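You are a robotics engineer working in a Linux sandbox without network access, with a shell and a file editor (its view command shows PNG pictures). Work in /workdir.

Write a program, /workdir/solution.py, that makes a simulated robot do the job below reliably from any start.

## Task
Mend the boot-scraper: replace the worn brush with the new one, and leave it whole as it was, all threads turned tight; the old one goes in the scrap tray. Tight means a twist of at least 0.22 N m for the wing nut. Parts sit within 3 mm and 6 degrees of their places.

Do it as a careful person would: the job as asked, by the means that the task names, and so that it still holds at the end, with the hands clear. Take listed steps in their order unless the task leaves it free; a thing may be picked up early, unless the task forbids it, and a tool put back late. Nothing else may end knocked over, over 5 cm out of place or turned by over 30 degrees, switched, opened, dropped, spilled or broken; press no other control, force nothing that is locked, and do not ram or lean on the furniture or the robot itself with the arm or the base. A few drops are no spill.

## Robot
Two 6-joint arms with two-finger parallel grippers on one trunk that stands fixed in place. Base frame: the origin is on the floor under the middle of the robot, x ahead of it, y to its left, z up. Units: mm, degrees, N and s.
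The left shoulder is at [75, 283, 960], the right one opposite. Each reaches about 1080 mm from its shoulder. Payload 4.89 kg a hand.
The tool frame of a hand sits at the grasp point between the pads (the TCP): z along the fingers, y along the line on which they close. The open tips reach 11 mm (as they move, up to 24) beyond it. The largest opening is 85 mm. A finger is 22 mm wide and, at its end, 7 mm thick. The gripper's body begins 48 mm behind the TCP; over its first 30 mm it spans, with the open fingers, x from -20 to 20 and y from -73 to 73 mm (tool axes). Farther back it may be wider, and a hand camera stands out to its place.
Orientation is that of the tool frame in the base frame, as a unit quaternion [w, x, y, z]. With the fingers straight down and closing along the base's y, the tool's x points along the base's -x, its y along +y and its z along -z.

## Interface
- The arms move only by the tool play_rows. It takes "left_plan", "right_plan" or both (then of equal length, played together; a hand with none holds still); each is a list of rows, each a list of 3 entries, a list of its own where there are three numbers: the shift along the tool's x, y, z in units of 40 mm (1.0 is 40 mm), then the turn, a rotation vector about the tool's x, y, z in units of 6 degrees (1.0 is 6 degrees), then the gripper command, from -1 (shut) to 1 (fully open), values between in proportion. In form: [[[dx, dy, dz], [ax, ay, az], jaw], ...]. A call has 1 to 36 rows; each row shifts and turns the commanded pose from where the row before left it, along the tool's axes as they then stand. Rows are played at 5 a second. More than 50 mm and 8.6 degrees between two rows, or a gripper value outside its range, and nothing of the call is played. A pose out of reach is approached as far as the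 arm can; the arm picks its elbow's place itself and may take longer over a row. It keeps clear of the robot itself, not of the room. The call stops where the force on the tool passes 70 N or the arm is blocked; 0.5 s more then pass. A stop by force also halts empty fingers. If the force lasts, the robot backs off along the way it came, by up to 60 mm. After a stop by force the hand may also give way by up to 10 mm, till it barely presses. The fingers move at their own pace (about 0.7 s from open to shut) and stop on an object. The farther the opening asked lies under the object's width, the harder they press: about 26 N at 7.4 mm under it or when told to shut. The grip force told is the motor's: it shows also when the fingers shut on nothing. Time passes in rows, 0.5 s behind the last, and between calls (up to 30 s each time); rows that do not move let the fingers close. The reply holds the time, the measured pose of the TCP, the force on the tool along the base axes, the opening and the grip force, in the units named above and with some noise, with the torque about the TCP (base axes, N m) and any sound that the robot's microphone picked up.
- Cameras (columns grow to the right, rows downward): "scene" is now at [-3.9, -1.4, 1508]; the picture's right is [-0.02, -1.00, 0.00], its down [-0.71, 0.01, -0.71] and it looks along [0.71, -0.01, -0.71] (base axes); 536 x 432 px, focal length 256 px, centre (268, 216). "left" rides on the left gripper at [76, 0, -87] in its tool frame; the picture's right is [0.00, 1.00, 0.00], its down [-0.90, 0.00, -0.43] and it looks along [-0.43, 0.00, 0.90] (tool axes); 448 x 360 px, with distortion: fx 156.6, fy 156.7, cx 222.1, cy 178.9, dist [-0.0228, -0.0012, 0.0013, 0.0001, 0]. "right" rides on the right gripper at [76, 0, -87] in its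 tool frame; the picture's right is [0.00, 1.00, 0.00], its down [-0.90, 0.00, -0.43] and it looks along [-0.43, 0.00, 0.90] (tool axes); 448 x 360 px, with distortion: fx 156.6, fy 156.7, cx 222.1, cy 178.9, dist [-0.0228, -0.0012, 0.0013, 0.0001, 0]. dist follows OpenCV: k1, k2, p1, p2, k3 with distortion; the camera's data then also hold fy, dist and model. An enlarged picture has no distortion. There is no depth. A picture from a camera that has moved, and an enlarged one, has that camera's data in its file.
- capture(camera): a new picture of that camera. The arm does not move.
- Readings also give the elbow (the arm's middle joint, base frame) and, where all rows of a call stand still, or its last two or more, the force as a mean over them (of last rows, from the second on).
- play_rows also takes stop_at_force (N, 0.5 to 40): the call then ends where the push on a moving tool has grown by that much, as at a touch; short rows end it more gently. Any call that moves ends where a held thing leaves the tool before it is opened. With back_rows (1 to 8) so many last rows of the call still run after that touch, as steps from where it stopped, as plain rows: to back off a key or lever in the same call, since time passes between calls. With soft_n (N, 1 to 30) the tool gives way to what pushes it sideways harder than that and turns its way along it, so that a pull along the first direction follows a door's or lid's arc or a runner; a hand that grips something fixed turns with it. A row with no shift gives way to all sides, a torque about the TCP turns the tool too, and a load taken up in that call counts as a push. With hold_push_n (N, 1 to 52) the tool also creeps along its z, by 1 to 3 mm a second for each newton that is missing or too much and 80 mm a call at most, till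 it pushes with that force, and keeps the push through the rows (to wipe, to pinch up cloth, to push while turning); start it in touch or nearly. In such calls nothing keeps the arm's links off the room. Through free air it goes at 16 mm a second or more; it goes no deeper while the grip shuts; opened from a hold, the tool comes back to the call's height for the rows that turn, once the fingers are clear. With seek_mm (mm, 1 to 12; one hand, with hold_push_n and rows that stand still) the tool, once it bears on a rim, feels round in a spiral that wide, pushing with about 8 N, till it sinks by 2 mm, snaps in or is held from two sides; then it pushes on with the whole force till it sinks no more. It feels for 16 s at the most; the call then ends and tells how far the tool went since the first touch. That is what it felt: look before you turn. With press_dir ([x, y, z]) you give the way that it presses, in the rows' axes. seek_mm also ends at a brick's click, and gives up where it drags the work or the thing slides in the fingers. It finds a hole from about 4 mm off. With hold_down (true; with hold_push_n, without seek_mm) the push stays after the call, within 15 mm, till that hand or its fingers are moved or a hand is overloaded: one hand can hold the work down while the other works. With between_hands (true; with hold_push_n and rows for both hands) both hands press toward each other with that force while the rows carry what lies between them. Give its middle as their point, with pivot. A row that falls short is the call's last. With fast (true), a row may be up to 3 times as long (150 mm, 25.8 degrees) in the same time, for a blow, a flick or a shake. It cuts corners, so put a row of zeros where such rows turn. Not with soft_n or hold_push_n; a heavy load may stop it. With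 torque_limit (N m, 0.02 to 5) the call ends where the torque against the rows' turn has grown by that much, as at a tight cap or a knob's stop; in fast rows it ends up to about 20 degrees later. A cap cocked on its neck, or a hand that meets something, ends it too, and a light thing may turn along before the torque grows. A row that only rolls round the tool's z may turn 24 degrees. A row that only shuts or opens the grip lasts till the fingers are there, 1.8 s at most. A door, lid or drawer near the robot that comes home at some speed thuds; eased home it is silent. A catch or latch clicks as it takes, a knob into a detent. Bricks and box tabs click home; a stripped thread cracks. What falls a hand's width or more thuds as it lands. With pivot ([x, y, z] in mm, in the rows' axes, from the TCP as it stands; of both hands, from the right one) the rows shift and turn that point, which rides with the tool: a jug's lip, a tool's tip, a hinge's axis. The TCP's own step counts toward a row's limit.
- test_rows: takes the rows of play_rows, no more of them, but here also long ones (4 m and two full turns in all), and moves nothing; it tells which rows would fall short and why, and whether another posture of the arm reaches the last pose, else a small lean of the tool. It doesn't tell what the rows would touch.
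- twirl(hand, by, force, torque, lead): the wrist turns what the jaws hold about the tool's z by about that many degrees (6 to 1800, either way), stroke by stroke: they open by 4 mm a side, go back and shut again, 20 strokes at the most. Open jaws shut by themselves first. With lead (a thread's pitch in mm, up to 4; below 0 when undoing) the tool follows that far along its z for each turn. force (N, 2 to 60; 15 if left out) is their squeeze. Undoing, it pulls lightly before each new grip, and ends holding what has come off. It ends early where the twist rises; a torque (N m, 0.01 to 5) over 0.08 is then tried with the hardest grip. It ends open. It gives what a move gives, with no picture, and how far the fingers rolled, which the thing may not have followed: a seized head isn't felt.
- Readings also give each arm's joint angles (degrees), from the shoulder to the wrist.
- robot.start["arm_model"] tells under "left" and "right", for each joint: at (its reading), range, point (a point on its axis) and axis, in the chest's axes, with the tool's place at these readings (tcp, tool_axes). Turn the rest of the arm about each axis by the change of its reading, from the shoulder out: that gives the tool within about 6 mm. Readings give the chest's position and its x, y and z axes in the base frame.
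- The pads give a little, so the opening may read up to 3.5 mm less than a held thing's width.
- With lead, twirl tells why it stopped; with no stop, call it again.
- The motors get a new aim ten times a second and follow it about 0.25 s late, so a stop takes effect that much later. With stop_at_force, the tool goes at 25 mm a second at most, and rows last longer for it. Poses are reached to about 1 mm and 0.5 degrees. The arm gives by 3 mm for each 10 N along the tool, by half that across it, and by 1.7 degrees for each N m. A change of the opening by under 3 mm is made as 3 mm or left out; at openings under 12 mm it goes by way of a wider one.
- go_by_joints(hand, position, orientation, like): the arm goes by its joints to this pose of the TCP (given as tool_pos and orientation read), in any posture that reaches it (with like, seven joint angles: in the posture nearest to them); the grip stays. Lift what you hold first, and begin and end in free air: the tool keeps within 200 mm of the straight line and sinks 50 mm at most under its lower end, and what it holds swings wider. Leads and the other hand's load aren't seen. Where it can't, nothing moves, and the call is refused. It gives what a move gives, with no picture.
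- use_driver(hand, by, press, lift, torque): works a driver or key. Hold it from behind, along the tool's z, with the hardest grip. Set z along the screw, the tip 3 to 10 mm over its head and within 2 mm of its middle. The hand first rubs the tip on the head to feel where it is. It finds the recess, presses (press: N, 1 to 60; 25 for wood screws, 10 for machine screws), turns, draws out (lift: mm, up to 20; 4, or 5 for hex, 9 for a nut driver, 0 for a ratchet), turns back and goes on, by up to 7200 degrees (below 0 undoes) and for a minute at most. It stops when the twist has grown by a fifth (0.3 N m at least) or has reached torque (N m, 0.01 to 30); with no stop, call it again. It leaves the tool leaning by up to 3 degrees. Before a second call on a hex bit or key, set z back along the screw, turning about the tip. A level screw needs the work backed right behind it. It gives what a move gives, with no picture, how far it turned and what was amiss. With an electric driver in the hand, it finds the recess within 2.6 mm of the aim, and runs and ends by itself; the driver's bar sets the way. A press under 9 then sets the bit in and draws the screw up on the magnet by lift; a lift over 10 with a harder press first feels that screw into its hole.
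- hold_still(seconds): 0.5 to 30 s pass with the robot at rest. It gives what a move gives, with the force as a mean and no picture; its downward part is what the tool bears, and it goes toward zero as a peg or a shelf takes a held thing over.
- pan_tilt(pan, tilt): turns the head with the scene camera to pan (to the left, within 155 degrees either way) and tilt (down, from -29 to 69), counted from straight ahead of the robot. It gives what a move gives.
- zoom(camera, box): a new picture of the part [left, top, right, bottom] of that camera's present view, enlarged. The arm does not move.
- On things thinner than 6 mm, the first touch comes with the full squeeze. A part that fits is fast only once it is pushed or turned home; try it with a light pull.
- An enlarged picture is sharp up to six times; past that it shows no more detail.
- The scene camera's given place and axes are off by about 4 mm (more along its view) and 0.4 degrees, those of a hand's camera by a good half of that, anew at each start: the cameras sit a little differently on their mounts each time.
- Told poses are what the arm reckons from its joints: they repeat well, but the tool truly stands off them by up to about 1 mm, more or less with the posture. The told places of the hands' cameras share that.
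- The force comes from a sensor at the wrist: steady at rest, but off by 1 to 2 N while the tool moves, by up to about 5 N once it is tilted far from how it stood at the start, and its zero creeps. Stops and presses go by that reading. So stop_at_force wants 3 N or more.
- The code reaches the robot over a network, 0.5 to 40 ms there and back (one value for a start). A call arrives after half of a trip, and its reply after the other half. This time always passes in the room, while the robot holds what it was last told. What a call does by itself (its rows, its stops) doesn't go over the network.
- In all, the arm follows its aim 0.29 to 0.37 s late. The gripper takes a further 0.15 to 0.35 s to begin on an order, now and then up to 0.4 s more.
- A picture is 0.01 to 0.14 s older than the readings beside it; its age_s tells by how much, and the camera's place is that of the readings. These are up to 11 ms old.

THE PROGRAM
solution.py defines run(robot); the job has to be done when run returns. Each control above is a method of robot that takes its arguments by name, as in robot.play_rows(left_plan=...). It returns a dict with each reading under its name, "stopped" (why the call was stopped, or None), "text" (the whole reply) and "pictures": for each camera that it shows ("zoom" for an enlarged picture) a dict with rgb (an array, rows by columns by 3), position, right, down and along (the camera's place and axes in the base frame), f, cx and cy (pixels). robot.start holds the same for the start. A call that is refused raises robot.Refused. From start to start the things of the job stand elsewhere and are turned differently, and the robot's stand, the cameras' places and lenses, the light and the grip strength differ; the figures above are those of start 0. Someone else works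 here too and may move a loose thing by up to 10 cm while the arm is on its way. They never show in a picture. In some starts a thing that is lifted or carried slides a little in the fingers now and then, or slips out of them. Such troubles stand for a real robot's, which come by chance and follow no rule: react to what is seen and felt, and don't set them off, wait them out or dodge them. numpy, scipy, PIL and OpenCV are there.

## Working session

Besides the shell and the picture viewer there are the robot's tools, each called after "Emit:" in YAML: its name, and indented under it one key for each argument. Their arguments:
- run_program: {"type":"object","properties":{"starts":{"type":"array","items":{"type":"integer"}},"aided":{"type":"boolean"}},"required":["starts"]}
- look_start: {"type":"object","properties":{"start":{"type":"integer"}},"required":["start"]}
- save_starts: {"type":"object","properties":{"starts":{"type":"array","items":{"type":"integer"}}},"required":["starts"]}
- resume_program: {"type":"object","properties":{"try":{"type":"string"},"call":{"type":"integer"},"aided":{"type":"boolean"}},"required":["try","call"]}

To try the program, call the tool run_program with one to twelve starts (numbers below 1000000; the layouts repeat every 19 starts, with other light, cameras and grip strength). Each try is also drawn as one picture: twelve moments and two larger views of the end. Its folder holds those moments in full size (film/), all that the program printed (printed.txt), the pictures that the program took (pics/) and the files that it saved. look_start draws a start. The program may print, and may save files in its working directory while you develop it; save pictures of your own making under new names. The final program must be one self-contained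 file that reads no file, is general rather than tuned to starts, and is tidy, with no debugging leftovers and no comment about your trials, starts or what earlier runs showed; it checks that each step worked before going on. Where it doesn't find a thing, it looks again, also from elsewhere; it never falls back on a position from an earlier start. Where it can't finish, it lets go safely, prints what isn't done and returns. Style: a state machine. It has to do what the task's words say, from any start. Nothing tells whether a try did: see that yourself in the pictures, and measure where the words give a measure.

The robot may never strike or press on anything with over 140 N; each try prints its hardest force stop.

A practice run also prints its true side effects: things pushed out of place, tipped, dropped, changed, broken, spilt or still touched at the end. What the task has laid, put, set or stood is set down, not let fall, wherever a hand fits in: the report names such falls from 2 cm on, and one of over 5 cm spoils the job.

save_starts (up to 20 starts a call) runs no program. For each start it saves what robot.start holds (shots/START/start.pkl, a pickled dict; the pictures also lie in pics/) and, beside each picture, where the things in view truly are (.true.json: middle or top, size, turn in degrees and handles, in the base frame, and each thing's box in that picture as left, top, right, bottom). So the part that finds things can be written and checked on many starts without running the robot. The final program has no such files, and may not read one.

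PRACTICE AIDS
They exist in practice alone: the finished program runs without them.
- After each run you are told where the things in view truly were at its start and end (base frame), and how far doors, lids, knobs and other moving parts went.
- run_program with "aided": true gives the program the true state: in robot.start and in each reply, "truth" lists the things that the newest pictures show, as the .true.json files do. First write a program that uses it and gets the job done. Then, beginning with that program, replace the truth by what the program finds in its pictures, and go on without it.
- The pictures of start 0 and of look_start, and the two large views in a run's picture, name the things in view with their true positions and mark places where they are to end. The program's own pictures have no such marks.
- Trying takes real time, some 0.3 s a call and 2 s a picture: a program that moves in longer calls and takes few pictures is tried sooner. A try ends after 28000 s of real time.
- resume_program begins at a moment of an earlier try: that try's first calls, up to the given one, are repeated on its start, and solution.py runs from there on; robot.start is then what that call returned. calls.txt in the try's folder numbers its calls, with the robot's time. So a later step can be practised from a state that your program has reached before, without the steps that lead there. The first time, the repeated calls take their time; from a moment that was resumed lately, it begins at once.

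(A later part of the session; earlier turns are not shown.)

```bash
cd /workdir && cat src/e_arm.py src/f_things.py src/fr_grips.py
```

```text
# ---------------------------------------------------------------- the arms

OPEN = 85.0
ARM_LENGTH, WRIST_OFFSET, WRIST_LINK, HAND_LENGTH = 817.0, 134.0, 100.0, 242.0
CAMERA_MIDDLE, CAMERA_RADIUS = (76, 0, -95), 36.0
WRIST_TURN = 165.0          # either way from the arm's plane
TRAVEL_HEIGHT = 150.0       # of an empty hand over the scraper
MOST_SLIDE = 35.0           # of a part between the fingers, before it falls


class Arm:
    """One arm with its gripper and camera."""

    def __init__(self, robot, side):
        self.robot, self.side = robot, side
        self.sign = 1 if side == "left" else -1
        self.shoulder = np.add(robot.start["chest position"], robot.start["arm_model"][side]["point"][0])
        self.reading = robot.start
        self.lead = np.eye(4)
        self.opening = OPEN
        self.bench = BENCH_HEIGHT
        self.mount = np.zeros(6)
        self.calibrated = False
        self.resting = False
        self.held = None
        self.tallest = STUD_TOP
        self.lens = View(robot.start["pictures"][side], self.bench, self.mount)
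        self.lens.told = inverse(self.tool) @ self.lens.told

    def read(self, name):
        return np.array(self.reading[f"{self.side}_{name}"], float)

    @property
    def tool(self):
        tool = pose(self.read("tool_pos") - (0, 0, self.bench))
        tool[:3, :3] = Rotation.from_quat(np.roll(self.read("orientation"), -1)).as_matrix()
        return tool

    @property
    def aim(self):
        """The commanded pose. The tool follows it in steps of about a millimetre and half a degree."""
        return self.tool @ self.lead

    @property
    def width(self):
        return float(self.read("grip_width"))

    # reach

    def wrist(self, tool):
        """The wrist as seen from the shoulder, and the bearing of the arm's plane."""
        wrist = apply(tool, (0, 0, -HAND_LENGTH)) + (0, 0, self.bench) - self.shoulder
        aside = np.arcsin(min(WRIST_OFFSET / np.hypot(*wrist[:2]), 1.0))
        return wrist, np.degrees(np.arctan2(wrist[1], wrist[0]) + self.sign * aside)

    def wrist_link(self, tool):
        """The direction from the forearm's end to the wrist."""
        link = np.cross(tool[:3, 2], upright((0, 0, 0), self.wrist(tool)[1])[:3, 1])
        return link / np.linalg.norm(link)

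    def spare_reach(self, tool):
        wrist, bearing = self.wrist(tool)
        forearm_end = wrist - WRIST_LINK * self.wrist_link(tool)
        return ARM_LENGTH - np.hypot(forearm_end @ upright((0, 0, 0), bearing)[:3, 0], forearm_end[2])

    def within_reach(self, tool):
        """The pose, drawn toward the shoulder as far as needed."""
        while self.spare_reach(tool) < 6:
            wrist = self.wrist(tool)[0]
            tool = shifted(tool, *(-3 * wrist[:2] / np.hypot(*wrist[:2])))
        return tool

    def twist(self, tool):
        """How far the hand is turned from the arm's plane."""
        x, y, _ = self.wrist_link(tool) @ tool[:3, :3]
        return np.degrees(np.arctan2(-y, -x))

    def reaches(self, tool):
        return self.spare_reach(tool) > 8 and abs(self.twist(tool)) < WRIST_TURN

    def joints(self, tool):
        """Balls round the camera, the wrist's joints and the forearm, as middles and radii."""
        wrist = apply(tool, (0, 0, -HAND_LENGTH))
        knuckle = wrist - WRIST_LINK * self.wrist_link(tool)
        aside = self.sign * WRIST_OFFSET * upright((0, 0, 0), self.wrist(tool)[1])[:3, 1]
        forearm = np.linspace(knuckle + aside, self.shoulder - (0, 0, self.bench), 9)[:4]
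        return [(apply(tool, CAMERA_MIDDLE), CAMERA_RADIUS), (apply(tool, (0, 0, -160)), 46.0),
                *((middle, 55.0) for middle in (wrist, knuckle, *forearm))]

    def fits(self, tool, opening, relief):
        """Whether the arm is clear of the known things with the hand at the pose."""
        return (relief.clearance(apply(tool, hand_shape(opening).points)).min() > 0 and
                all(middle[2] - radius > relief.highest(middle, radius) for middle, radius in self.joints(tool)))

    # rows

    def row(self, shift=(0, 0, 0), turn=(0, 0, 0)):
        return [[float(mm) / 40 for mm in shift], [float(angle) / 6 for angle in turn], 2 * self.opening / OPEN - 1]

    def way_to(self, goal, step, least=1, start=None):
        """Poses along a straight line; the hand turns the way that its wrist allows."""
        ends = []
        for tool in (self.aim if start is None else start, goal):
            yaw = self.wrist(tool)[1] + self.twist(tool)
            ends.append(np.array([*tool[:3, 3], *turn_of(upright((0, 0, 0), -yaw) @ tool @ DOWN), yaw]))
        change = ends[1] - ends[0]
        needed = max(np.linalg.norm(change[:3]) / step, (np.linalg.norm(change[3:6]) + abs(change[6])) / 8, least)
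        return [upright(point[:3], point[6]) @ pose(turn=point[3:6]) @ DOWN
                for point in np.linspace(*ends, int(np.ceil(needed)) + 1)[1:]]

    def reachable_way(self, goal, step):
        """The straight way, bent toward the shoulder where it leaves the arm's reach."""
        stops = [self.aim, *map(self.within_reach, self.way_to(goal, step)[:-1]), goal]
        return [tool for a, b in zip(stops, stops[1:]) for tool in self.way_to(b, step + 5, start=a)]

    def rows_along(self, way):
        return [self.row(move[:3, 3], turn_of(move)) for move in (inverse(a) @ b for a, b in zip([self.aim, *way], way))]

    def roll_rows(self, angle, step=22.5, pitch=0.0):
        """Rows that roll the hand; a positive angle drives a right-hand thread in."""
        count = int(np.ceil(abs(angle) / step - 1e-6))
        return [self.row((0, 0, pitch * angle / 360 / count), (0, 0, angle / count)) for _ in range(count)]

    def play(self, rows, pressing=False, **options):
        """Plays rows; tells whether the stop asked for in the options ended them.

        Unless the hand ends `pressing` on something, the aim is known to lie close by the tool.
        """
        self.resting = False
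        for first in range(0, len(rows), 36):
            batch, aim = rows[first:first + 36], self.aim
            try:
                self.reading = self.robot.play_rows(**{f"{self.side}_plan": batch}, **options)
            except self.robot.Refused as refusal:
                raise Trouble(f"a move was refused: {refusal}")
            stopped = self.reading["stopped"]
            for shift, turn, _ in batch:
                aim = aim @ pose(np.multiply(shift, 40), np.multiply(turn, 6))
            self.lead = np.eye(4) if stopped or "hold_push_n" in options else inverse(self.tool) @ aim
            if not pressing:
                self.lead = pose(0.7 * self.lead[:3, 3].clip(-1, 1), 0.7 * turn_of(self.lead).clip(-0.5, 0.5))
            if self.held and (self.width < 6 or "left the tool" in (stopped or "")):
                part, self.held = self.held, None
                part.at, part.where = self.tool @ part.in_hand, "lost"
                raise Trouble(f"the {part.name} left the fingers")
            if stopped and not options:
                raise Trouble(f"the {self.side} arm was stopped: {stopped}")
            if stopped:
                return True
        return False

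    # moves

    def move(self, goal, step=40.0):
        """Moves to the goal through free air, and lets the arm settle."""
        self.play(self.rows_along(self.reachable_way(goal, step)) + [self.row()])
        if np.linalg.norm(self.tool[:3, 3] - goal[:3, 3]) > 10:
            raise Trouble(f"the {self.side} hand did not get to its goal")

    def convey(self, goal):
        """Moves to the goal; with a load, slowly enough to stop at a touch."""
        if not self.held:
            self.move(goal)
        elif self.feel(goal, 4.5 + np.linalg.norm(goal[2, :3] - self.tool[2, :3]) * 6, 15):
            raise Trouble(f"something is in the way of the {self.held.name}")

    def feel(self, goal, force, step=1.0):
        """Moves slowly toward the goal; tells whether it met that force on the way."""
        return self.play(self.rows_along(self.reachable_way(goal, step)), stop_at_force=force)

    def wiggle(self, goal, radius):
        """Creeps to the goal, stepping aside and back in eight directions on the way."""
        way = self.way_to(goal, 1.0, 32)
        asides = radius * SPOKES[9 * (np.arange(len(way)) // 4) % 24] * (np.arange(len(way)) % 4 < 2)[:, None]
        self.play(self.rows_along([shifted(tool, *aside) for tool, aside in zip(way, asides)]), pressing=True)

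    def safe_height(self, tool=None):
        """The height at which the hand, turned like the tool, passes over the work with its load."""
        points = hand_shape(round(self.width)).corners
        if self.held:
            points = np.vstack([points, apply(self.held.in_hand, self.held.shape.corners)])
        depth = -(points @ (self.tool if tool is None else tool)[2, :3]).min()
        if self.held:
            return self.tallest + depth + (8 if self.held.where == "hand" else MOST_SLIDE)
        return max(self.tallest + depth + 20, TRAVEL_HEIGHT)

    def rise(self, height=None):
        height = height or self.safe_height()
        if self.tool[2, 3] < height - 3:
            self.convey(self.within_reach(at_height(self.tool, height)))

    def travel(self, goal):
        """Goes to the goal, over the top of the work unless it is close by."""
        if distance(self.tool, goal) > 25 or angle_between(self.tool, goal) > 20:
            height = max(self.safe_height(tool) for tool in [self.tool, *self.way_to(goal, 40)])
            self.rise(height)
            if goal[2, 3] < height - 3:
                self.convey(self.within_reach(at_height(goal, height)))
        self.convey(goal)

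    def grip(self, opening):
        if opening != self.opening:
            self.opening = opening
            self.play([self.row()])

    def shut_on(self, width, name):
        self.grip(0.0)
        if abs(self.width - width) > 4:
            raise Trouble(f"the fingers did not get the {name}")

    def wring(self, angle):
        """Rolls the hand a little further in, and tells the torque with which it is then held back."""
        self.play(self.roll_rows(angle) + [self.row()] * 3, pressing=True)
        return -float(self.read("ft_torque") @ self.tool[:3, 2])

    # camera

    def blockers(self, tool, load):
        """The solids that hide things from the camera."""
        solids = placed(hand_shape(round(self.width)).solids, tool, 1.2)
        return solids + (placed(load.shape.solids, tool @ load.in_hand) if load else [])

    def best_view(self, tools, points):
        """The first of the poses from which the camera sees nearly as many of the points as from any."""
        self.lens.blockers = self.blockers(np.eye(4), self.held)
        shares = np.array([self.lens.sees(apply(inverse(tool), points)).mean() for tool in tools])
        return tools[np.argmax(shares >= 0.85 * shares.max())]

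    def look(self, points=None, margin=0.0, past_load=True):
        """A picture: the whole view, or enlarged round the points."""
        if points is None:
            picture = self.robot.capture(camera=self.side)["pictures"][self.side]
        else:
            box = self.lens.box_round(apply(inverse(self.tool), points), margin)
            picture = self.robot.zoom(camera=self.side, box=box)["pictures"]["zoom"]
        return View(picture, self.bench, self.mount, self.blockers(self.tool, past_load and self.held))

    def aimed_at(self, tool, point, ahead, aside=(0, 0)):
        """The pose shifted so that the camera has the point that far ahead of it, then by `aside`."""
        camera = (tool @ self.lens.camera())[:2, 3]
        backward = tool[:2, 0] / np.hypot(*tool[:2, 0])
        return self.within_reach(shifted(tool, *(point[:2] + ahead * backward + aside[:2] - camera)))


# ---------------------------------------------------------------- the things of the job

@dataclass(frozen=True)
class Kind:
    """How a kind of part is taken."""
    width: float            # between the pads
    opening: float          # of the fingers round it
    grip_height: float      # of the tool over its foot
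    grip_yaws: tuple
    hover: float            # of the tool over the grip, for a look
    press: float            # that tells that it has come down
    leans: tuple            # of the tool, to gain reach
    parking: tuple          # its place by the scraper, on the side of positive y
    room: float             # of bare bench that it needs all round
    pinches: tuple          # makeshift grips: a point between the pads, the axis across them, the width
    rests: tuple            # stable attitudes, upright first: what points up, and from how far off it settles
    holes: tuple = ((0, 0, 0),)


NUT = Kind(40.0, 58.0, 25.0, (90, -90), 35.0, 3.0, (0,), (-65, 200), 14.0,
           pinches=(((0, 0, 14), 0, 40), ((0, 0, 6), 1, 16), ((0, 0, 11), 2, 22)),
           rests=(((0, 0, 1), 25), ((0, 0.891, -0.454), 20), ((0, -0.891, -0.454), 20)))
BLOCK = Kind(54.0, 70.0, 58.0, (0,), 70.0, 4.0, (0, -10, 10, -16, 16), (0, 186), 7.0,
             pinches=(((0, 0, 35), 1, 54), ((0, 0, 52), 1, 54), ((0, 0, 18), 1, 54), ((11.5, 0, 46), 0, 63),
                      ((0, 0, 12), 0, 40), ((0, 0, 35), 2, 70)),
             rests=(((0, 0, 1), 15), ((1, 0, 0), 20), ((0, 1, 0), 15), ((0, -1, 0), 15)))
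BRUSH = Kind(54.0, 66.0, 25.0, (0, 180), 130.0, 7.0, (0, 10, 15, 20, 25, 30), (-20, 400), 7.0,
             pinches=(*(((x, 0, 9), 1, 54) for x in (0, -35, 35)),
                      *(((x, y, 21), 2, 42) for x in (0, -35, 35) for y in (-14, 14))),
             rests=(((0, 0, 1), 45), ((0, 1, 0), 30), ((0, -1, 0), 30)),
             holes=((-STUD_OFFSET, 0, 0), (STUD_OFFSET, 0, 0)))
HUB_WIDTH, HUB_OPENING, HUB_GRIP_HEIGHT = 16.0, 52.0, 26.5


class Thing:
    """Something on the bench. `period` is the turn after which it looks the same,
    and `likeness` how well its colours have to match for it to count as found."""

    def __init__(self, name, shape, period, likeness=0.38):
        self.name, self.shape, self.period, self.likeness = name, shape, period, likeness
        self.at = None
        self.measured = False

    def corners(self):
        return apply(self.at, self.shape.corners)


class Part(Thing):
    """A part of the scraper. `seat` is its place in the scraper's axes; `stud` is +1, -1 or 0 for both.

    `where` is "seat", "thread", "hand", "bench" or "tray"; after a mishap also "lost" (to be searched for),
    "astray" (found, but not put there) or "askew" (in a makeshift grip).
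    """

    def __init__(self, name, kind, shape, arm, stud, height, where="seat"):
        super().__init__(name, shape, 360 // len(kind.grip_yaws))
        self.kind, self.arm, self.stud, self.where = kind, arm, stud, where
        self.seat = upright((0, stud * STUD_OFFSET, height), 0 if kind is NUT else -90 * (stud or 1))
        self.hand_yaw = {NUT: 90, BLOCK: -90 * stud, BRUSH: 90 * arm.sign}[kind]     # over the seat
        self.parking = None
        self.in_hand = None
        self.grip = None
        self.tufts = None

    def top(self):
        """How high the work may stand, with this part wherever it is."""
        if self.where == "lost":
            return max(2 * self.shape.radius, STUD_TOP + 2 * self.shape.centre[2])
        return max(self.corners()[:, 2].max() if self.where == "astray" else 0, STUD_TOP)

    def feet(self):
        """The heights of the held part's holes, at their lower rims."""
        return apply(self.arm.tool @ self.in_hand, self.kind.holes)[:, 2]


# ---------------------------------------------------------------- makeshift grips

MOST_LEAN = 65
PAD_SPOTS = sorted(itertools.product((19, 13, 9, 6, 4, 2.5), (0, -5, 5, -8, 8)),      # from the tip and the middle
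                   key=lambda spot: (-min(spot[0], 11 - abs(spot[1])), abs(spot[1]) - spot[0]))


@dataclass
class Grip:
    tool: np.ndarray
    in_hand: np.ndarray
    width: float
    cost: float

    @property
    def opening(self):
        return min(self.width + 12, OPEN)


def way_out(tool):
    """The steepest way up along the pads."""
    way = UP - tool[2, 1] * tool[:3, 1]
    return way / np.linalg.norm(way)


def hand_frames(part):
    """The tool at each pinch's point, at all leans. A pinch that is nearly level may also be taken level."""
    for point, axis, width in part.kind.pinches:
        middle = apply(part.at, point)
        hinge, angle = tipping(part.at[:3, axis], UP)
        slope = angle - 90
        for righted in [0] * int(abs(slope) < 50) + [slope] * int(3 < abs(slope) < 30):
            at = pose(middle, righted * hinge) @ pose(-middle) @ part.at
            for sign, lean in itertools.product((1, -1), range(-60, 61, 6)):
                tool = pose(middle)
                tool[:3, :3] = np.column_stack([-sign * hinge, sign * at[:3, axis], np.cross(at[:3, axis], hinge)])
                tool = tool @ pose(turn=(0, lean, 0))
                cost = 0.4 * (np.linalg.norm(point - part.shape.centre) + abs(righted) + tilt_of(tool @ DOWN))
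                yield Grip(tool, inverse(tool) @ at, width, cost)


def deepest_grip(part, frame, relief):
    """The frame, shifted to get as much of the pads on the part as there is room for; None if there is none."""
    arm, width, opening = part.arm, frame.width, frame.opening
    for depth, aside in PAD_SPOTS:
        tool = frame.tool @ pose((aside, 0, depth - fingertip_reach(width)))
        spare = relief.clearance(apply(tool, hand_shape(width).points)).min() - 0.3
        tool = shifted(tool, *-np.clip(spare, 0, 4) * way_out(tool))
        if arm.fits(tool, width, relief) and arm.reaches(tool) and arm.reaches(shifted(tool, z=70)):
            in_hand = inverse(tool) @ frame.tool @ frame.in_hand
            way_in = [shifted(tool, *back * way_out(tool)) for back in (0, 12, 25, 45, 70, 110)]
            hands = [(inverse(in_hand), width + 3)] + [(inverse(part.at) @ at, opening) for at in way_in]
            if (all(arm.fits(at, opening, relief) for at in way_in) and
                    all(gap(apply(at, hand_shape(size).points), part.shape.solids).min() > 0.5 for at, size in hands)):
                return Grip(tool, in_hand, width, frame.cost + 1.5 * (19 - depth + abs(aside)))
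    return None


def way_down(part, grip):
    """How the part, held like this, is best let go over the origin: its pose, and how far that is from ideal."""
    in_hand, hand = grip.in_hand, hand_shape(grip.opening).corners
    load, centre = apply(in_hand, part.shape.corners), apply(in_hand, part.shape.centre)
    for rank, (up, tolerance) in enumerate(part.kind.rests):
        axis, angle = tipping(in_hand[:3, :3] @ up, -UP)
        for tipped in range(0, tolerance + 1, 5):
            lean = max(angle - tipped, 0)
            tool = DOWN @ pose(turn=lean * axis)
            foot = apply(tool, load)[:, 2].min()
            lowest = min(apply(tool, hand)[:, 2].min() + 1, apply(tool, CAMERA_MIDDLE)[2] - CAMERA_RADIUS - 1)
            fall = apply(tool, centre)[2] - foot + ((part.shape.corners - part.shape.centre) @ up).min()
            if lean <= MOST_LEAN and lowest > foot - 2 and fall < 16:
                at = shifted(tool, *-apply(tool, centre)[:2], -foot) @ in_hand
                return at, 100 * min(rank, 1) + tipped + 0.3 * lean
    return None, np.inf


def makeshift_grips(part, relief, overreach):
    """The grips in which the part can be taken and let go again, the best first; close ones by chance."""
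    grips = filter(None, (deepest_grip(part, frame, relief) for frame in hand_frames(part)))
    rated = [(grip.cost + way_down(part, grip)[1] + 3 * overreach(grip.tool) + RANDOM.uniform(0, 6), grip) for grip in grips]
    return [grip for cost, grip in sorted(rated, key=lambda pair: pair[0]) if cost < np.inf]


def way_to_draw(part, relief, middle_x):
    """The shut hand on top of the part, and a shift that takes both into the open and toward `middle_x`."""
    arm, points = part.arm, apply(part.at, part.shape.points)
    middle, tips, sunk = points.mean(0), hand_shape(0).solids[::2], min(relief.clearance(points).min(), 0)
    around = middle + np.concatenate([(part.shape.radius + more) * SPOKES for more in (5, 15, 25, 35)])
    shifts = sorted((shift for shift in 35 * SPOKES
                     if all(relief.clearance(points + share * shift).min() > sunk - 2 for share in (0.3, 0.6, 1))),
                    key=lambda shift: (relief.clearance(around + shift) < -0.5 * middle[2]).sum()
                    + 0.4 * max(abs(middle[0] + shift[0] - middle_x), 60) + RANDOM.uniform(0, 4))
    for shift, lean, aside, yaw in itertools.product(shifts[:6], (0, -10, -20), (0, 5, 10, 15), range(-90, 91, 30)):
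        tool = pose(middle + aside * shift / 35, (0, lean, 0)) @ hand_pose(0, yaw)
        local = apply(inverse(tool), points)
        under = gap(local * (1, 1, 0), tips) < 0
        if under.any():
            tool = tool @ pose((0, 0, local[under, 2].min() - fingertip_reach(0)))
            if all(arm.reaches(at) and arm.fits(at, 0, relief) for at in (tool, shifted(tool, *shift))):
                return tool, shift
    return None, None
```

```bash
cd /workdir && cat src/c_view.py src/d_colour.py src/dl_locate.py
```

```text
# ---------------------------------------------------------------- pictures

class View:
    """A picture with its camera. `mount` corrects the camera's told pose, in the camera's axes."""

    def __init__(self, picture, bench, mount=None, blockers=()):
        self.rgb = np.asarray(picture["rgb"], np.float32)
        self.told = np.eye(4)
        axes = np.array([picture["right"], picture["down"], picture["along"]], float).T
        self.told[:3, :3] = Rotation.from_matrix(axes).as_matrix()
        self.told[:3, 3] = np.subtract(picture["position"], (0, 0, bench))
        self.mount = np.zeros(6) if mount is None else mount
        self.focal = np.array([picture["f"], picture.get("fy") or picture["f"]], float)
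        self.centre = np.array([picture["cx"], picture["cy"]], float) - 0.5
        self.dist = picture.get("dist")
        self.size = np.array(self.rgb.shape[1::-1])
        self.blockers = list(blockers)
        self.smooth = cv2.GaussianBlur(np.sqrt(self.rgb + 8), (0, 0), 0.8)

    def camera(self, mount=None):
        return self.told @ nudge(self.mount if mount is None else mount)

    def eye(self):
        return self.camera()[:3, 3]

    def pixels(self, points, mount=None):
        local = apply(inverse(self.camera(mount)), points)
        flat = local[..., :2] / np.maximum(local[..., 2:], 1.0)
        if self.dist is not None:
            k1, k2, p1, p2, k3 = self.dist
            x, y = flat[..., 0].clip(-2.5, 2.5), flat[..., 1].clip(-2.5, 2.5)
            r2 = np.minimum(x * x + y * y, 6.0)
            gain = 1 + r2 * (k1 + r2 * (k2 + r2 * k3))
            flat = np.stack([x * gain + 2 * p1 * x * y + p2 * (r2 + 2 * x * x),
                             y * gain + 2 * p2 * x * y + p1 * (r2 + 2 * y * y)], -1)
        return flat * self.focal + self.centre

    def sees(self, points, margin=4):
        """Which points lie in the picture and behind none of the blockers."""
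        pixels = self.pixels(points)
        inside = ((pixels > margin) & (pixels < self.size - 1 - margin)).all(-1)
        return inside & ~hidden(points, self.eye(), self.blockers)

    def scale(self, point):
        """Pixels per mm at a point."""
        return self.focal[0] / max(apply(inverse(self.camera()), point)[2], 1.0)

    def box_round(self, points, margin):
        """The zoom box that shows the points with a margin (mm) round them."""
        pixels = self.pixels(points).clip(0, self.size)
        low, high = pixels.min(0), pixels.max(0)
        span = high - low + 2 * margin * self.scale(np.mean(points, axis=0))
        half = self.size * np.clip((span / self.size).max(), 1 / 6, 1) / 2
        middle = np.clip((low + high) / 2, half, self.size - half)
        return [int(round(value)) for value in (*(middle - half), *(middle + half))]


def sample(image, pixels, border=cv2.BORDER_REPLICATE):
    """The image's values at an array of pixels."""
    flat = pixels.reshape(-1, 2).astype(np.float32)
    padded = np.vstack([flat, np.zeros((-len(flat) % 512, 2), np.float32)]).reshape(-1, 512, 2)
    values = cv2.remap(image, padded, None, cv2.INTER_LINEAR, borderMode=border)
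    return values.reshape(-1, *image.shape[2:])[:len(flat)].reshape(pixels.shape[:-1] + image.shape[2:])


# ---------------------------------------------------------------- measuring by edges

def visible_edges(shape, at, view):
    """The shape's edge samples that the view shows, with their normals in the picture."""
    points, tangents, surfaces = shape.edges[:, :3], shape.edges[:, 3:6], shape.edges[:, 6:]
    eye = apply(inverse(at), view.eye())
    across = np.cross(eye - points, tangents)
    outline = np.abs((across * surfaces).sum(1)) > 0.99 * np.linalg.norm(across, axis=1)
    along = view.pixels(apply(at, points + 0.1 * tangents)) - view.pixels(apply(at, points))
    length = np.linalg.norm(along, axis=1)
    keep = (outline | ~surfaces.any(1)) & (length > 0.03 * view.scale(at[:3, 3]))
    keep &= ~hidden(points, eye, shape.solids) & view.sees(apply(at, points))
    along = along[keep] / length[keep, None]
    return points[keep], np.stack([-along[:, 1], along[:, 0]], 1)


def nearest_edges(view, pixels, normals, reach):
    """For each pixel the offset of the likeliest edge along its normal, and how clear that is (0 to 1)."""
    offsets = np.arange(-np.ceil(reach) - 1, np.ceil(reach) + 1.01, 0.5)
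    tangents = np.stack([normals[:, 1], -normals[:, 0]], 1)
    line = pixels[:, None] + offsets[:, None] * normals[:, None]
    colours = sum(sample(view.smooth, line + side * tangents[:, None]) for side in (-1.2, 0, 1.2)) / 3
    contrast = np.linalg.norm(colours[:, 2:] - colours[:, :-2], axis=2)
    offsets, left, middle, right = offsets[2:-2], contrast[:, :-2], contrast[:, 1:-1], contrast[:, 2:]
    clearness = (middle ** 2 / (middle ** 2 + 0.5 ** 2)) * ((middle >= left) & (middle > right))
    merit = clearness * np.sqrt(middle) * np.exp(-1.5 * (offsets / reach) ** 2)
    pick = np.arange(len(pixels)), merit.argmax(1)
    bend = np.minimum(left[pick] - 2 * middle[pick] + right[pick], -1e-6)
    between = np.clip(0.5 * (left[pick] - right[pick]) / bend, -0.5, 0.5)
    return offsets[pick[1]] + 0.5 * between, clearness[pick]


def fit_edges(shape, start, views, spread, axes=None, reaches=(2.0, 1.2, 0.8, 0.5, 0.4), mount_spread=()):
    """Moves the shape until its edges lie on those in the views.

    `spread` tells how far it may stray from `start` along and about the `axes` (a pose; by default
    the base's axes at the shape); `reaches` are the search widths (mm) of the passes. With
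    `mount_spread`, the views' shared mount correction is fitted as well.
    Returns the pose and the share of the edges that were matched.
    """
    axes = pose(start[:3, 3]) if axes is None else axes
    local = inverse(axes) @ start
    spreads = np.concatenate([spread, mount_spread]).clip(1e-4)
    state = np.concatenate([np.zeros(6), views[0].mount])[:len(spreads)]
    matched = 0.0
    for reach in reaches:
        at, found = axes @ nudge(state) @ local, []
        for view in views:
            points, normals = visible_edges(shape, at, view)
            if len(points) >= 12:
                pixels, width = view.pixels(apply(at, points)), max(reach * view.scale(at[:3, 3]), 1.6)
                offsets, clearness = nearest_edges(view, pixels, normals, width)
                found.append((view, points, normals, pixels + offsets[:, None] * normals, clearness, width))
        if not found:
            return start, 0.0

        def misses(values):
            trial, mount = axes @ nudge(values) @ local, values[6:] if len(mount_spread) else None
            return np.concatenate([((view.pixels(apply(trial, points), mount) - goals) * normals).sum(1) / width
                                   for view, points, normals, goals, _, width in found])

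        clearness = np.concatenate([entry[4] for entry in found])
        miss = misses(state)
        slopes = np.stack([(misses(state + 0.01 * unit) - miss) / 0.01 for unit in np.eye(len(state))], 1)
        step = np.zeros(len(state))
        for cut in (1.0, 0.7, 0.5, 0.4, 0.3, 0.3):
            weights = clearness / (1 + ((miss + slopes @ step) / cut) ** 2) ** 2
            step = -np.linalg.solve(slopes.T @ (slopes * weights[:, None]) + np.diag(spreads ** -2.0),
                                    slopes.T @ (weights * miss) + state / spreads ** 2)
        state += step
        if len(mount_spread):
            views[0].mount[:] = state[6:]
        matched = float(np.mean(clearness * (np.abs(miss + slopes @ step) < 0.6)))
    return axes @ nudge(state) @ local, matched


def search_edges(shape, start, view, ranges, axes=None):
    """The pose with most edge contrast on a grid round `start`; `ranges` are the grid's half widths."""
    axes = pose(start[:3, 3]) if axes is None else axes
    step = max(shape.spacing / 2, max(ranges[:3]) / 18)
    turn_step = np.degrees(1.5 * step / np.linalg.norm(shape.corners, axis=1).max())
    grids = [np.linspace(-half, half, 2 * int(np.ceil(half / size)) + 1)
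             for half, size in zip(ranges, [step] * 3 + [turn_step] * 3)]
    shifts = np.array(list(itertools.product(*grids[:3]))) @ axes[:3, :3].T
    turned = [axes @ pose(turn=turn) @ inverse(axes) @ start for turn in itertools.product(*grids[3:])]
    dx, dy = (cv2.Sobel(view.smooth, cv2.CV_32F, *order, scale=0.125) for order in ((1, 0), (0, 1)))
    tensor = np.stack([(dx * dx).sum(2), (dx * dy).sum(2), (dy * dy).sum(2)], 2)
    tensor /= tensor[..., :1] + tensor[..., 2:] + 0.2
    tensor = cv2.GaussianBlur(tensor, (0, 0), max(0.35 * step * view.scale(start[:3, 3]), 0.5))
    scores = np.zeros((len(turned), len(shifts)))
    for row, at in zip(scores, turned):
        points, normals = visible_edges(shape, at, view)
        if len(points) >= 12:
            every = max(1, len(points) // 90)
            points, (nx, ny) = points[::every], normals[::every].T
            values = sample(tensor, view.pixels(apply(at, points) + shifts[:, None]), cv2.BORDER_CONSTANT)
            across = values[..., 0] * nx * nx + 2 * values[..., 1] * nx * ny + values[..., 2] * ny * ny
            row[:] = (2 * across - values[..., 0] - values[..., 2]).mean(1)
    turn, shift = np.unravel_index(scores.argmax(), scores.shape)
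    return shifted(turned[turn], *shifts[shift])


def measure(shape, start, view, ranges, axes=None):
    """Searches for the shape near `start` and fits it; returns the pose and the matched share."""
    best = search_edges(shape, start, view, ranges, axes)
    step = max(shape.spacing / 2, max(ranges[:3]) / 18)
    reaches = [max(share * step, 0.4) for share in (1.4, 1.0, 0.6, 0.4, 0.3)]
    return fit_edges(shape, best, [view], np.minimum(ranges, 3.0), axes, reaches)


# ---------------------------------------------------------------- measuring by the bristles' pattern

class Tufts:
    """The pattern of a brush's tufts, on the half that the hand's camera sees."""

    def __init__(self, view, at):
        near = np.sign(apply(inverse(at), view.eye())[0])
        self.hole = pose((near * STUD_OFFSET, 0, BOARD_THICKNESS))
        self.grid = np.stack(np.meshgrid(near * np.arange(-10.0, 75), np.arange(-21.0, 22), [41.0]), -1)[:, :, 0]
        self.known = self.pattern(view, at)

    def pattern(self, view, at):
        values = sample(view.smooth, view.pixels(apply(at, self.grid))).sum(-1)
        values -= cv2.GaussianBlur(values, (0, 0), 4)
        return values / np.sqrt(cv2.GaussianBlur(values * values, (0, 0), 4) + 0.1)

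    def pitched(self, view, at, reach):
        """The brush tipped about its near hole until the pattern matches, and how well it does."""
        trials = [at @ self.hole @ pose(turn=(0, pitch, 0)) @ inverse(self.hole)
                  for pitch in np.linspace(-reach, reach, 121)]
        scores = [np.mean(self.known * self.pattern(view, trial)) for trial in trials]
        return trials[int(np.argmax(scores))], max(scores)


# ---------------------------------------------------------------- finding by colours

# Log red over green, log blue over green and log brightness, each against the bench: middles, spreads.
COLOURS = {
    "bench": ((0.0, 0.0, -0.1), (0.09, 0.11, 0.45)),
    "wood": ((0.47, -0.24, 0.05), (0.12, 0.12, 0.38)),
    "gold": ((0.48, -0.66, -0.5), (0.15, 0.24, 0.6)),
    "brown": ((0.66, -0.3, -0.85), (0.14, 0.16, 0.35)),
    "red": ((1.05, 0.1, -1.0), (0.25, 0.2, 0.6)),
    "grey": ((0.33, 0.12, -0.5), (0.08, 0.1, 0.4)),
    "dark": ((0.22, 0.1, -1.35), (0.15, 0.15, 0.6)),
    "white": ((0.2, 0.14, 0.5), (0.13, 0.13, 0.4)),
}
UNSEEN = 0.25


def colour_odds(view, blur, bench_pixels):
    """How well each pixel fits each colour (0 to 1). The green of the bench sets the white balance."""
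    logs = np.log(cv2.GaussianBlur(view.rgb, (0, 0), max(0.6, blur)) + 6)
    tones = np.stack([logs[..., 0] - logs[..., 1], logs[..., 2] - logs[..., 1], logs[..., 1]], -1)
    found = sample(tones, bench_pixels)
    green = found[(found[:, 0] < -0.03) & (found[:, 1] < -0.03) & (found[:, 2] > 3.7)]
    tones -= np.median(green, axis=0) if len(green) > 20 else (-0.2, -0.2, 4.7)
    return {name: np.exp(-0.5 * (((tones - mean) / spread) ** 2).sum(-1)).astype(np.float32)
            for name, (mean, spread) in COLOURS.items()}


class Plan:
    """A view laid out as a map of the bench round a place, with each cell's likely colour."""

    def __init__(self, view, middle, halves, cell):
        self.view, self.cell = view, cell
        lines = [centre + np.arange(-half, half + 1e-6, cell) for centre, half in zip(middle, halves)]
        self.grid = np.stack(np.meshgrid(*lines, [0.0], indexing="ij"), -1)[:, :, 0]
        self.layers, self.rooms = {}, None
        odds = colour_odds(view, 0.3 * cell * view.scale((*middle, 0)), view.pixels(self.grid[self.seen(0.0)]))
        self.shares = {colour: value / (sum(odds.values()) + 0.004) for colour, value in odds.items()}

    def seen(self, height):
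        return self.view.sees((self.grid + (0, 0, height)).reshape(-1, 3), 1).reshape(self.grid.shape[:2])

    def layer(self, colour, height):
        """How likely each cell is to show the colour, at a height."""
        if (colour, height) not in self.layers:
            values = sample(self.shares[colour], self.view.pixels(self.grid + (0, 0, height)))
            self.layers[colour, height] = np.where(self.seen(height), values, UNSEEN).astype(np.float32)
        return self.layers[colour, height]

    def find(self, shape, yaws):
        """The upright pose at which the shape's patches show their colours best, and how well (0 to 1)."""
        eye = self.view.eye() - self.grid.mean((0, 1))
        reach = int(max(np.linalg.norm(points[:, :2], axis=1).max() for _, points in shape.patches) / self.cell) + 1
        best = (None, 0.0)
        for yaw in yaws:
            turn, logs = upright((0, 0, 0), yaw), []
            for colour, points in shape.patches:
                shown = points[~hidden(points + (0, 0, 0.2), apply(turn.T, eye), shape.solids)]
                shown = points if colour != "bench" and len(shown) < 4 else shown
                if len(shown):
                    kernel = np.zeros((2 * reach + 1, 2 * reach + 1), np.float32)
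                    cells = np.rint(apply(turn, shown)[:, :2] / self.cell).astype(int) + reach
                    np.add.at(kernel, tuple(cells.T), 1 / len(shown))
                    mean = cv2.filter2D(self.layer(colour, points[0, 2]), -1, kernel, borderType=cv2.BORDER_CONSTANT)
                    logs.append(np.log(mean.clip(0.02)))
            scores = np.exp(np.mean(logs, axis=0))
            peak = np.unravel_index(scores.argmax(), scores.shape)
            if scores[peak] > best[1]:
                best = (upright(self.grid[peak], yaw), float(scores[peak]))
        return best

    def mark_bare(self, vacated):
        """Works out the room on the bench; what lies behind the `vacated` solids counts as bare."""
        bare = ndimage.median_filter(self.layer("bench", 0.0), 3) > 0.4
        bare |= hidden(self.grid.reshape(-1, 3), self.view.eye(), vacated).reshape(bare.shape)
        self.rooms = ndimage.distance_transform_edt(np.pad(bare, 1))[1:-1, 1:-1] * self.cell

    def room(self, points):
        """How far the points are from the nearest thing that is not bare bench."""
        cells = np.rint((points[..., :2] - self.grid[0, 0, :2]) / self.cell).astype(int)
        return self.rooms[tuple(np.moveaxis(cells.clip(0, np.subtract(self.rooms.shape, 1)), -1, 0))]


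# ---------------------------------------------------------------- finding a part that lies anyhow

class Relief:
    """How high the known things, given as shapes with their poses, stand over the bench."""

    CORNER, CELL, CELLS = np.array([200.0, -1000.0]), 2.0, (600, 1000)

    def __init__(self, known, swell=1):
        self.known = known
        self.heights = np.zeros(self.CELLS, np.float32)
        for hull in sorted((apply(at, hull) for shape, at in known for hull in shape.hulls), key=lambda h: h[:, 2].max()):
            outline = np.rint((hull[:, :2] - self.CORNER) / self.CELL).astype(np.int32)[:, ::-1]
            cv2.fillConvexPoly(self.heights, cv2.convexHull(outline), float(hull[:, 2].max()))
        self.heights = cv2.dilate(self.heights, np.ones((swell, swell), np.uint8))

    def cells(self, points):
        return np.rint((points[..., :2] - self.CORNER) / self.CELL).astype(int).clip(0, np.subtract(self.CELLS, 1))

    def clearance(self, points):
        """How far the points are over whatever is under them."""
        return points[..., 2] - self.heights[tuple(np.moveaxis(self.cells(points), -1, 0))]

    def highest(self, point, radius):
        (x0, y0), (x1, y1) = self.cells(point - radius), self.cells(point + radius) + 1
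        return self.heights[x0:x1, y0:y1].max()


class Clues:
    """What a view tells of a missing part. For each of its solids and each pixel: toward 1 where the solid's
    colour fits better than what should show there without the part, toward -1 where it fits worse."""

    def __init__(self, view, shape, relief):
        self.view = view
        pixels = np.stack(np.meshgrid(*(np.arange(0, size, 2) for size in view.size)), -1)
        ends = apply(view.camera(), 2000 * np.dstack([(pixels - view.centre) / view.focal, np.ones(pixels.shape[:2])]))
        solids = [("dark", planes) for planes in view.blockers]
        solids += [pair for other, at in relief.known for pair in zip(other.colours, placed(other.solids, at))]
        hits = np.stack([first_hit(view.eye(), ends, planes) for _, planes in solids])
        self.depth = 2000 * hits.min(0).clip(None, 1).astype(np.float32)
        bare, scale = self.depth == 2000, view.focal[0] / view.eye()[2]
        odds = {colour: value[::2, ::2] for colour, value in colour_odds(view, 0.6 * shape.spacing * scale, pixels[bare]).items()}
        bench, green = np.zeros(bare.shape, np.uint8), ndimage.binary_opening(odds["bench"] > 0.2, iterations=2)
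        if green.any():
            cv2.fillConvexPoly(bench, cv2.convexHull(cv2.findNonZero(green.astype(np.uint8))), 1)
        others = 0.02
        for colour, value in odds.items():
            due = np.array([name == colour for name, _ in solids])[hits.argmin(0)] & ~bare
            due |= bare & ((colour == "bench") | (bench == 0) & (colour not in ("gold", "red")))
            others = others + value * np.maximum(ndimage.maximum_filter(due, 2 * int(1.5 * scale) + 3), 0.1)
        self.layers = np.stack([(odds[colour] - others) / (odds[colour] + others) for colour in shape.colours])

    def at(self, points, solids):
        """The clues for points of the part's solids."""
        columns, rows = np.moveaxis(np.rint(self.view.pixels(points) / 2).astype(int), -1, 0)
        inside = (rows >= 0) & (rows < self.depth.shape[0]) & (columns >= 0) & (columns < self.depth.shape[1])
        rows, columns = rows * inside, columns * inside
        shown = inside & (apply(inverse(self.view.camera()), points)[..., 2] < self.depth[rows, columns] + 4)
        return np.where(shown, self.layers[solids, rows, columns], -0.15)


def likeness_of(shape, turns, centres, clues, relief, count):
    """How well each pose, a turn and a place for the shape's centre, agrees with the clues and rests on something."""
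    samples = shape.surface[::max(1, len(shape.surface) // count)]
    matrices = turns.as_matrix().swapaxes(1, 2)
    points, normals = (samples[:, :3] - shape.centre) @ matrices + centres[:, None], samples[:, 3:6] @ matrices
    heights = relief.clearance(points) / shape.spacing
    scores = -2.0 * (heights < -1) - 0.04 * (heights.min(1, keepdims=True) - 2).clip(0, 10)
    for clue in clues:
        sight = clue.view.eye() - centres[:, None]
        facing = ((normals * sight).sum(-1) / np.linalg.norm(sight, axis=-1)).clip(0)
        scores += 4 * facing * clue.at(points, samples[:, 6].astype(int)) / len(clues)
    return scores.mean(1)


def likely_poses(shape, clues, relief, middle, halves, avoid=()):
    """The poses within a box that agree best with the clues, best first, each with its likeness."""
    spots = middle + RANDOM.uniform(-1, 1, (200000, 3)) * halves
    heights = relief.clearance(spots)
    spots = spots[(heights > 0) & (heights < 1.2 * shape.radius)]
    for other in avoid:
        spots = spots[np.linalg.norm(spots - other, axis=1) > 1.5 * shape.radius + 10]
    promise = np.mean([np.max([clue.at(spots, solid) for solid in range(len(shape.solids))], 0) for clue in clues], 0)
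    spots = spots[np.argsort(-promise)[:1000]]
    turns = Rotation.random(6000, RANDOM)
    centres = spots[(len(spots) * RANDOM.random(6000) ** 2).astype(int)] - turns.apply(
        0.5 * (RANDOM.choice(shape.surface[:, :3], 6000) - shape.centre))
    for keep, count, step in ((400, 60, 0.3), (150, 100, 0.16), (60, 200, 0.08), (30, 400, 0.04)):
        scores = likeness_of(shape, turns, centres, clues, relief, count)
        best = np.argsort(-scores)[:keep]
        turns, centres, scores = turns[best], centres[best], scores[best]
        for _ in range(24):
            steps = step * RANDOM.normal(size=(2, keep, 3)) * (RANDOM.random((2, keep, 3)) < 0.5)
            tried = turns * Rotation.from_rotvec(steps[0] * shape.radius / shape.girths), centres + 0.6 * shape.radius * steps[1]
            found = likeness_of(shape, *tried, clues, relief, count)
            for other in avoid:
                found[np.linalg.norm(tried[1] - other, axis=1) < shape.radius] = -np.inf
            better = (found > scores)[:, None]
            turns = Rotation.from_quat(np.where(better, tried[0].as_quat(), turns.as_quat()))
            centres, scores = np.where(better, tried[1], centres), np.maximum(found, scores)
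    return [(pose(centres[i], np.degrees(turns[i].as_rotvec())) @ pose(-shape.centre), scores[i])
            for i in np.argsort(-scores)]


def fit_freely(shape, start, views):
    """Fits the edges of a shape that may lie anyhow."""
    size = shape.radius / 22
    return fit_edges(shape, start, views, [3 * size ** 0.5] * 3 + [6] * 3, pose(apply(start, shape.centre)),
                     size ** 0.7 * np.array([2.5, 2, 1.4, 1, 0.7, 0.5, 0.4]))
```

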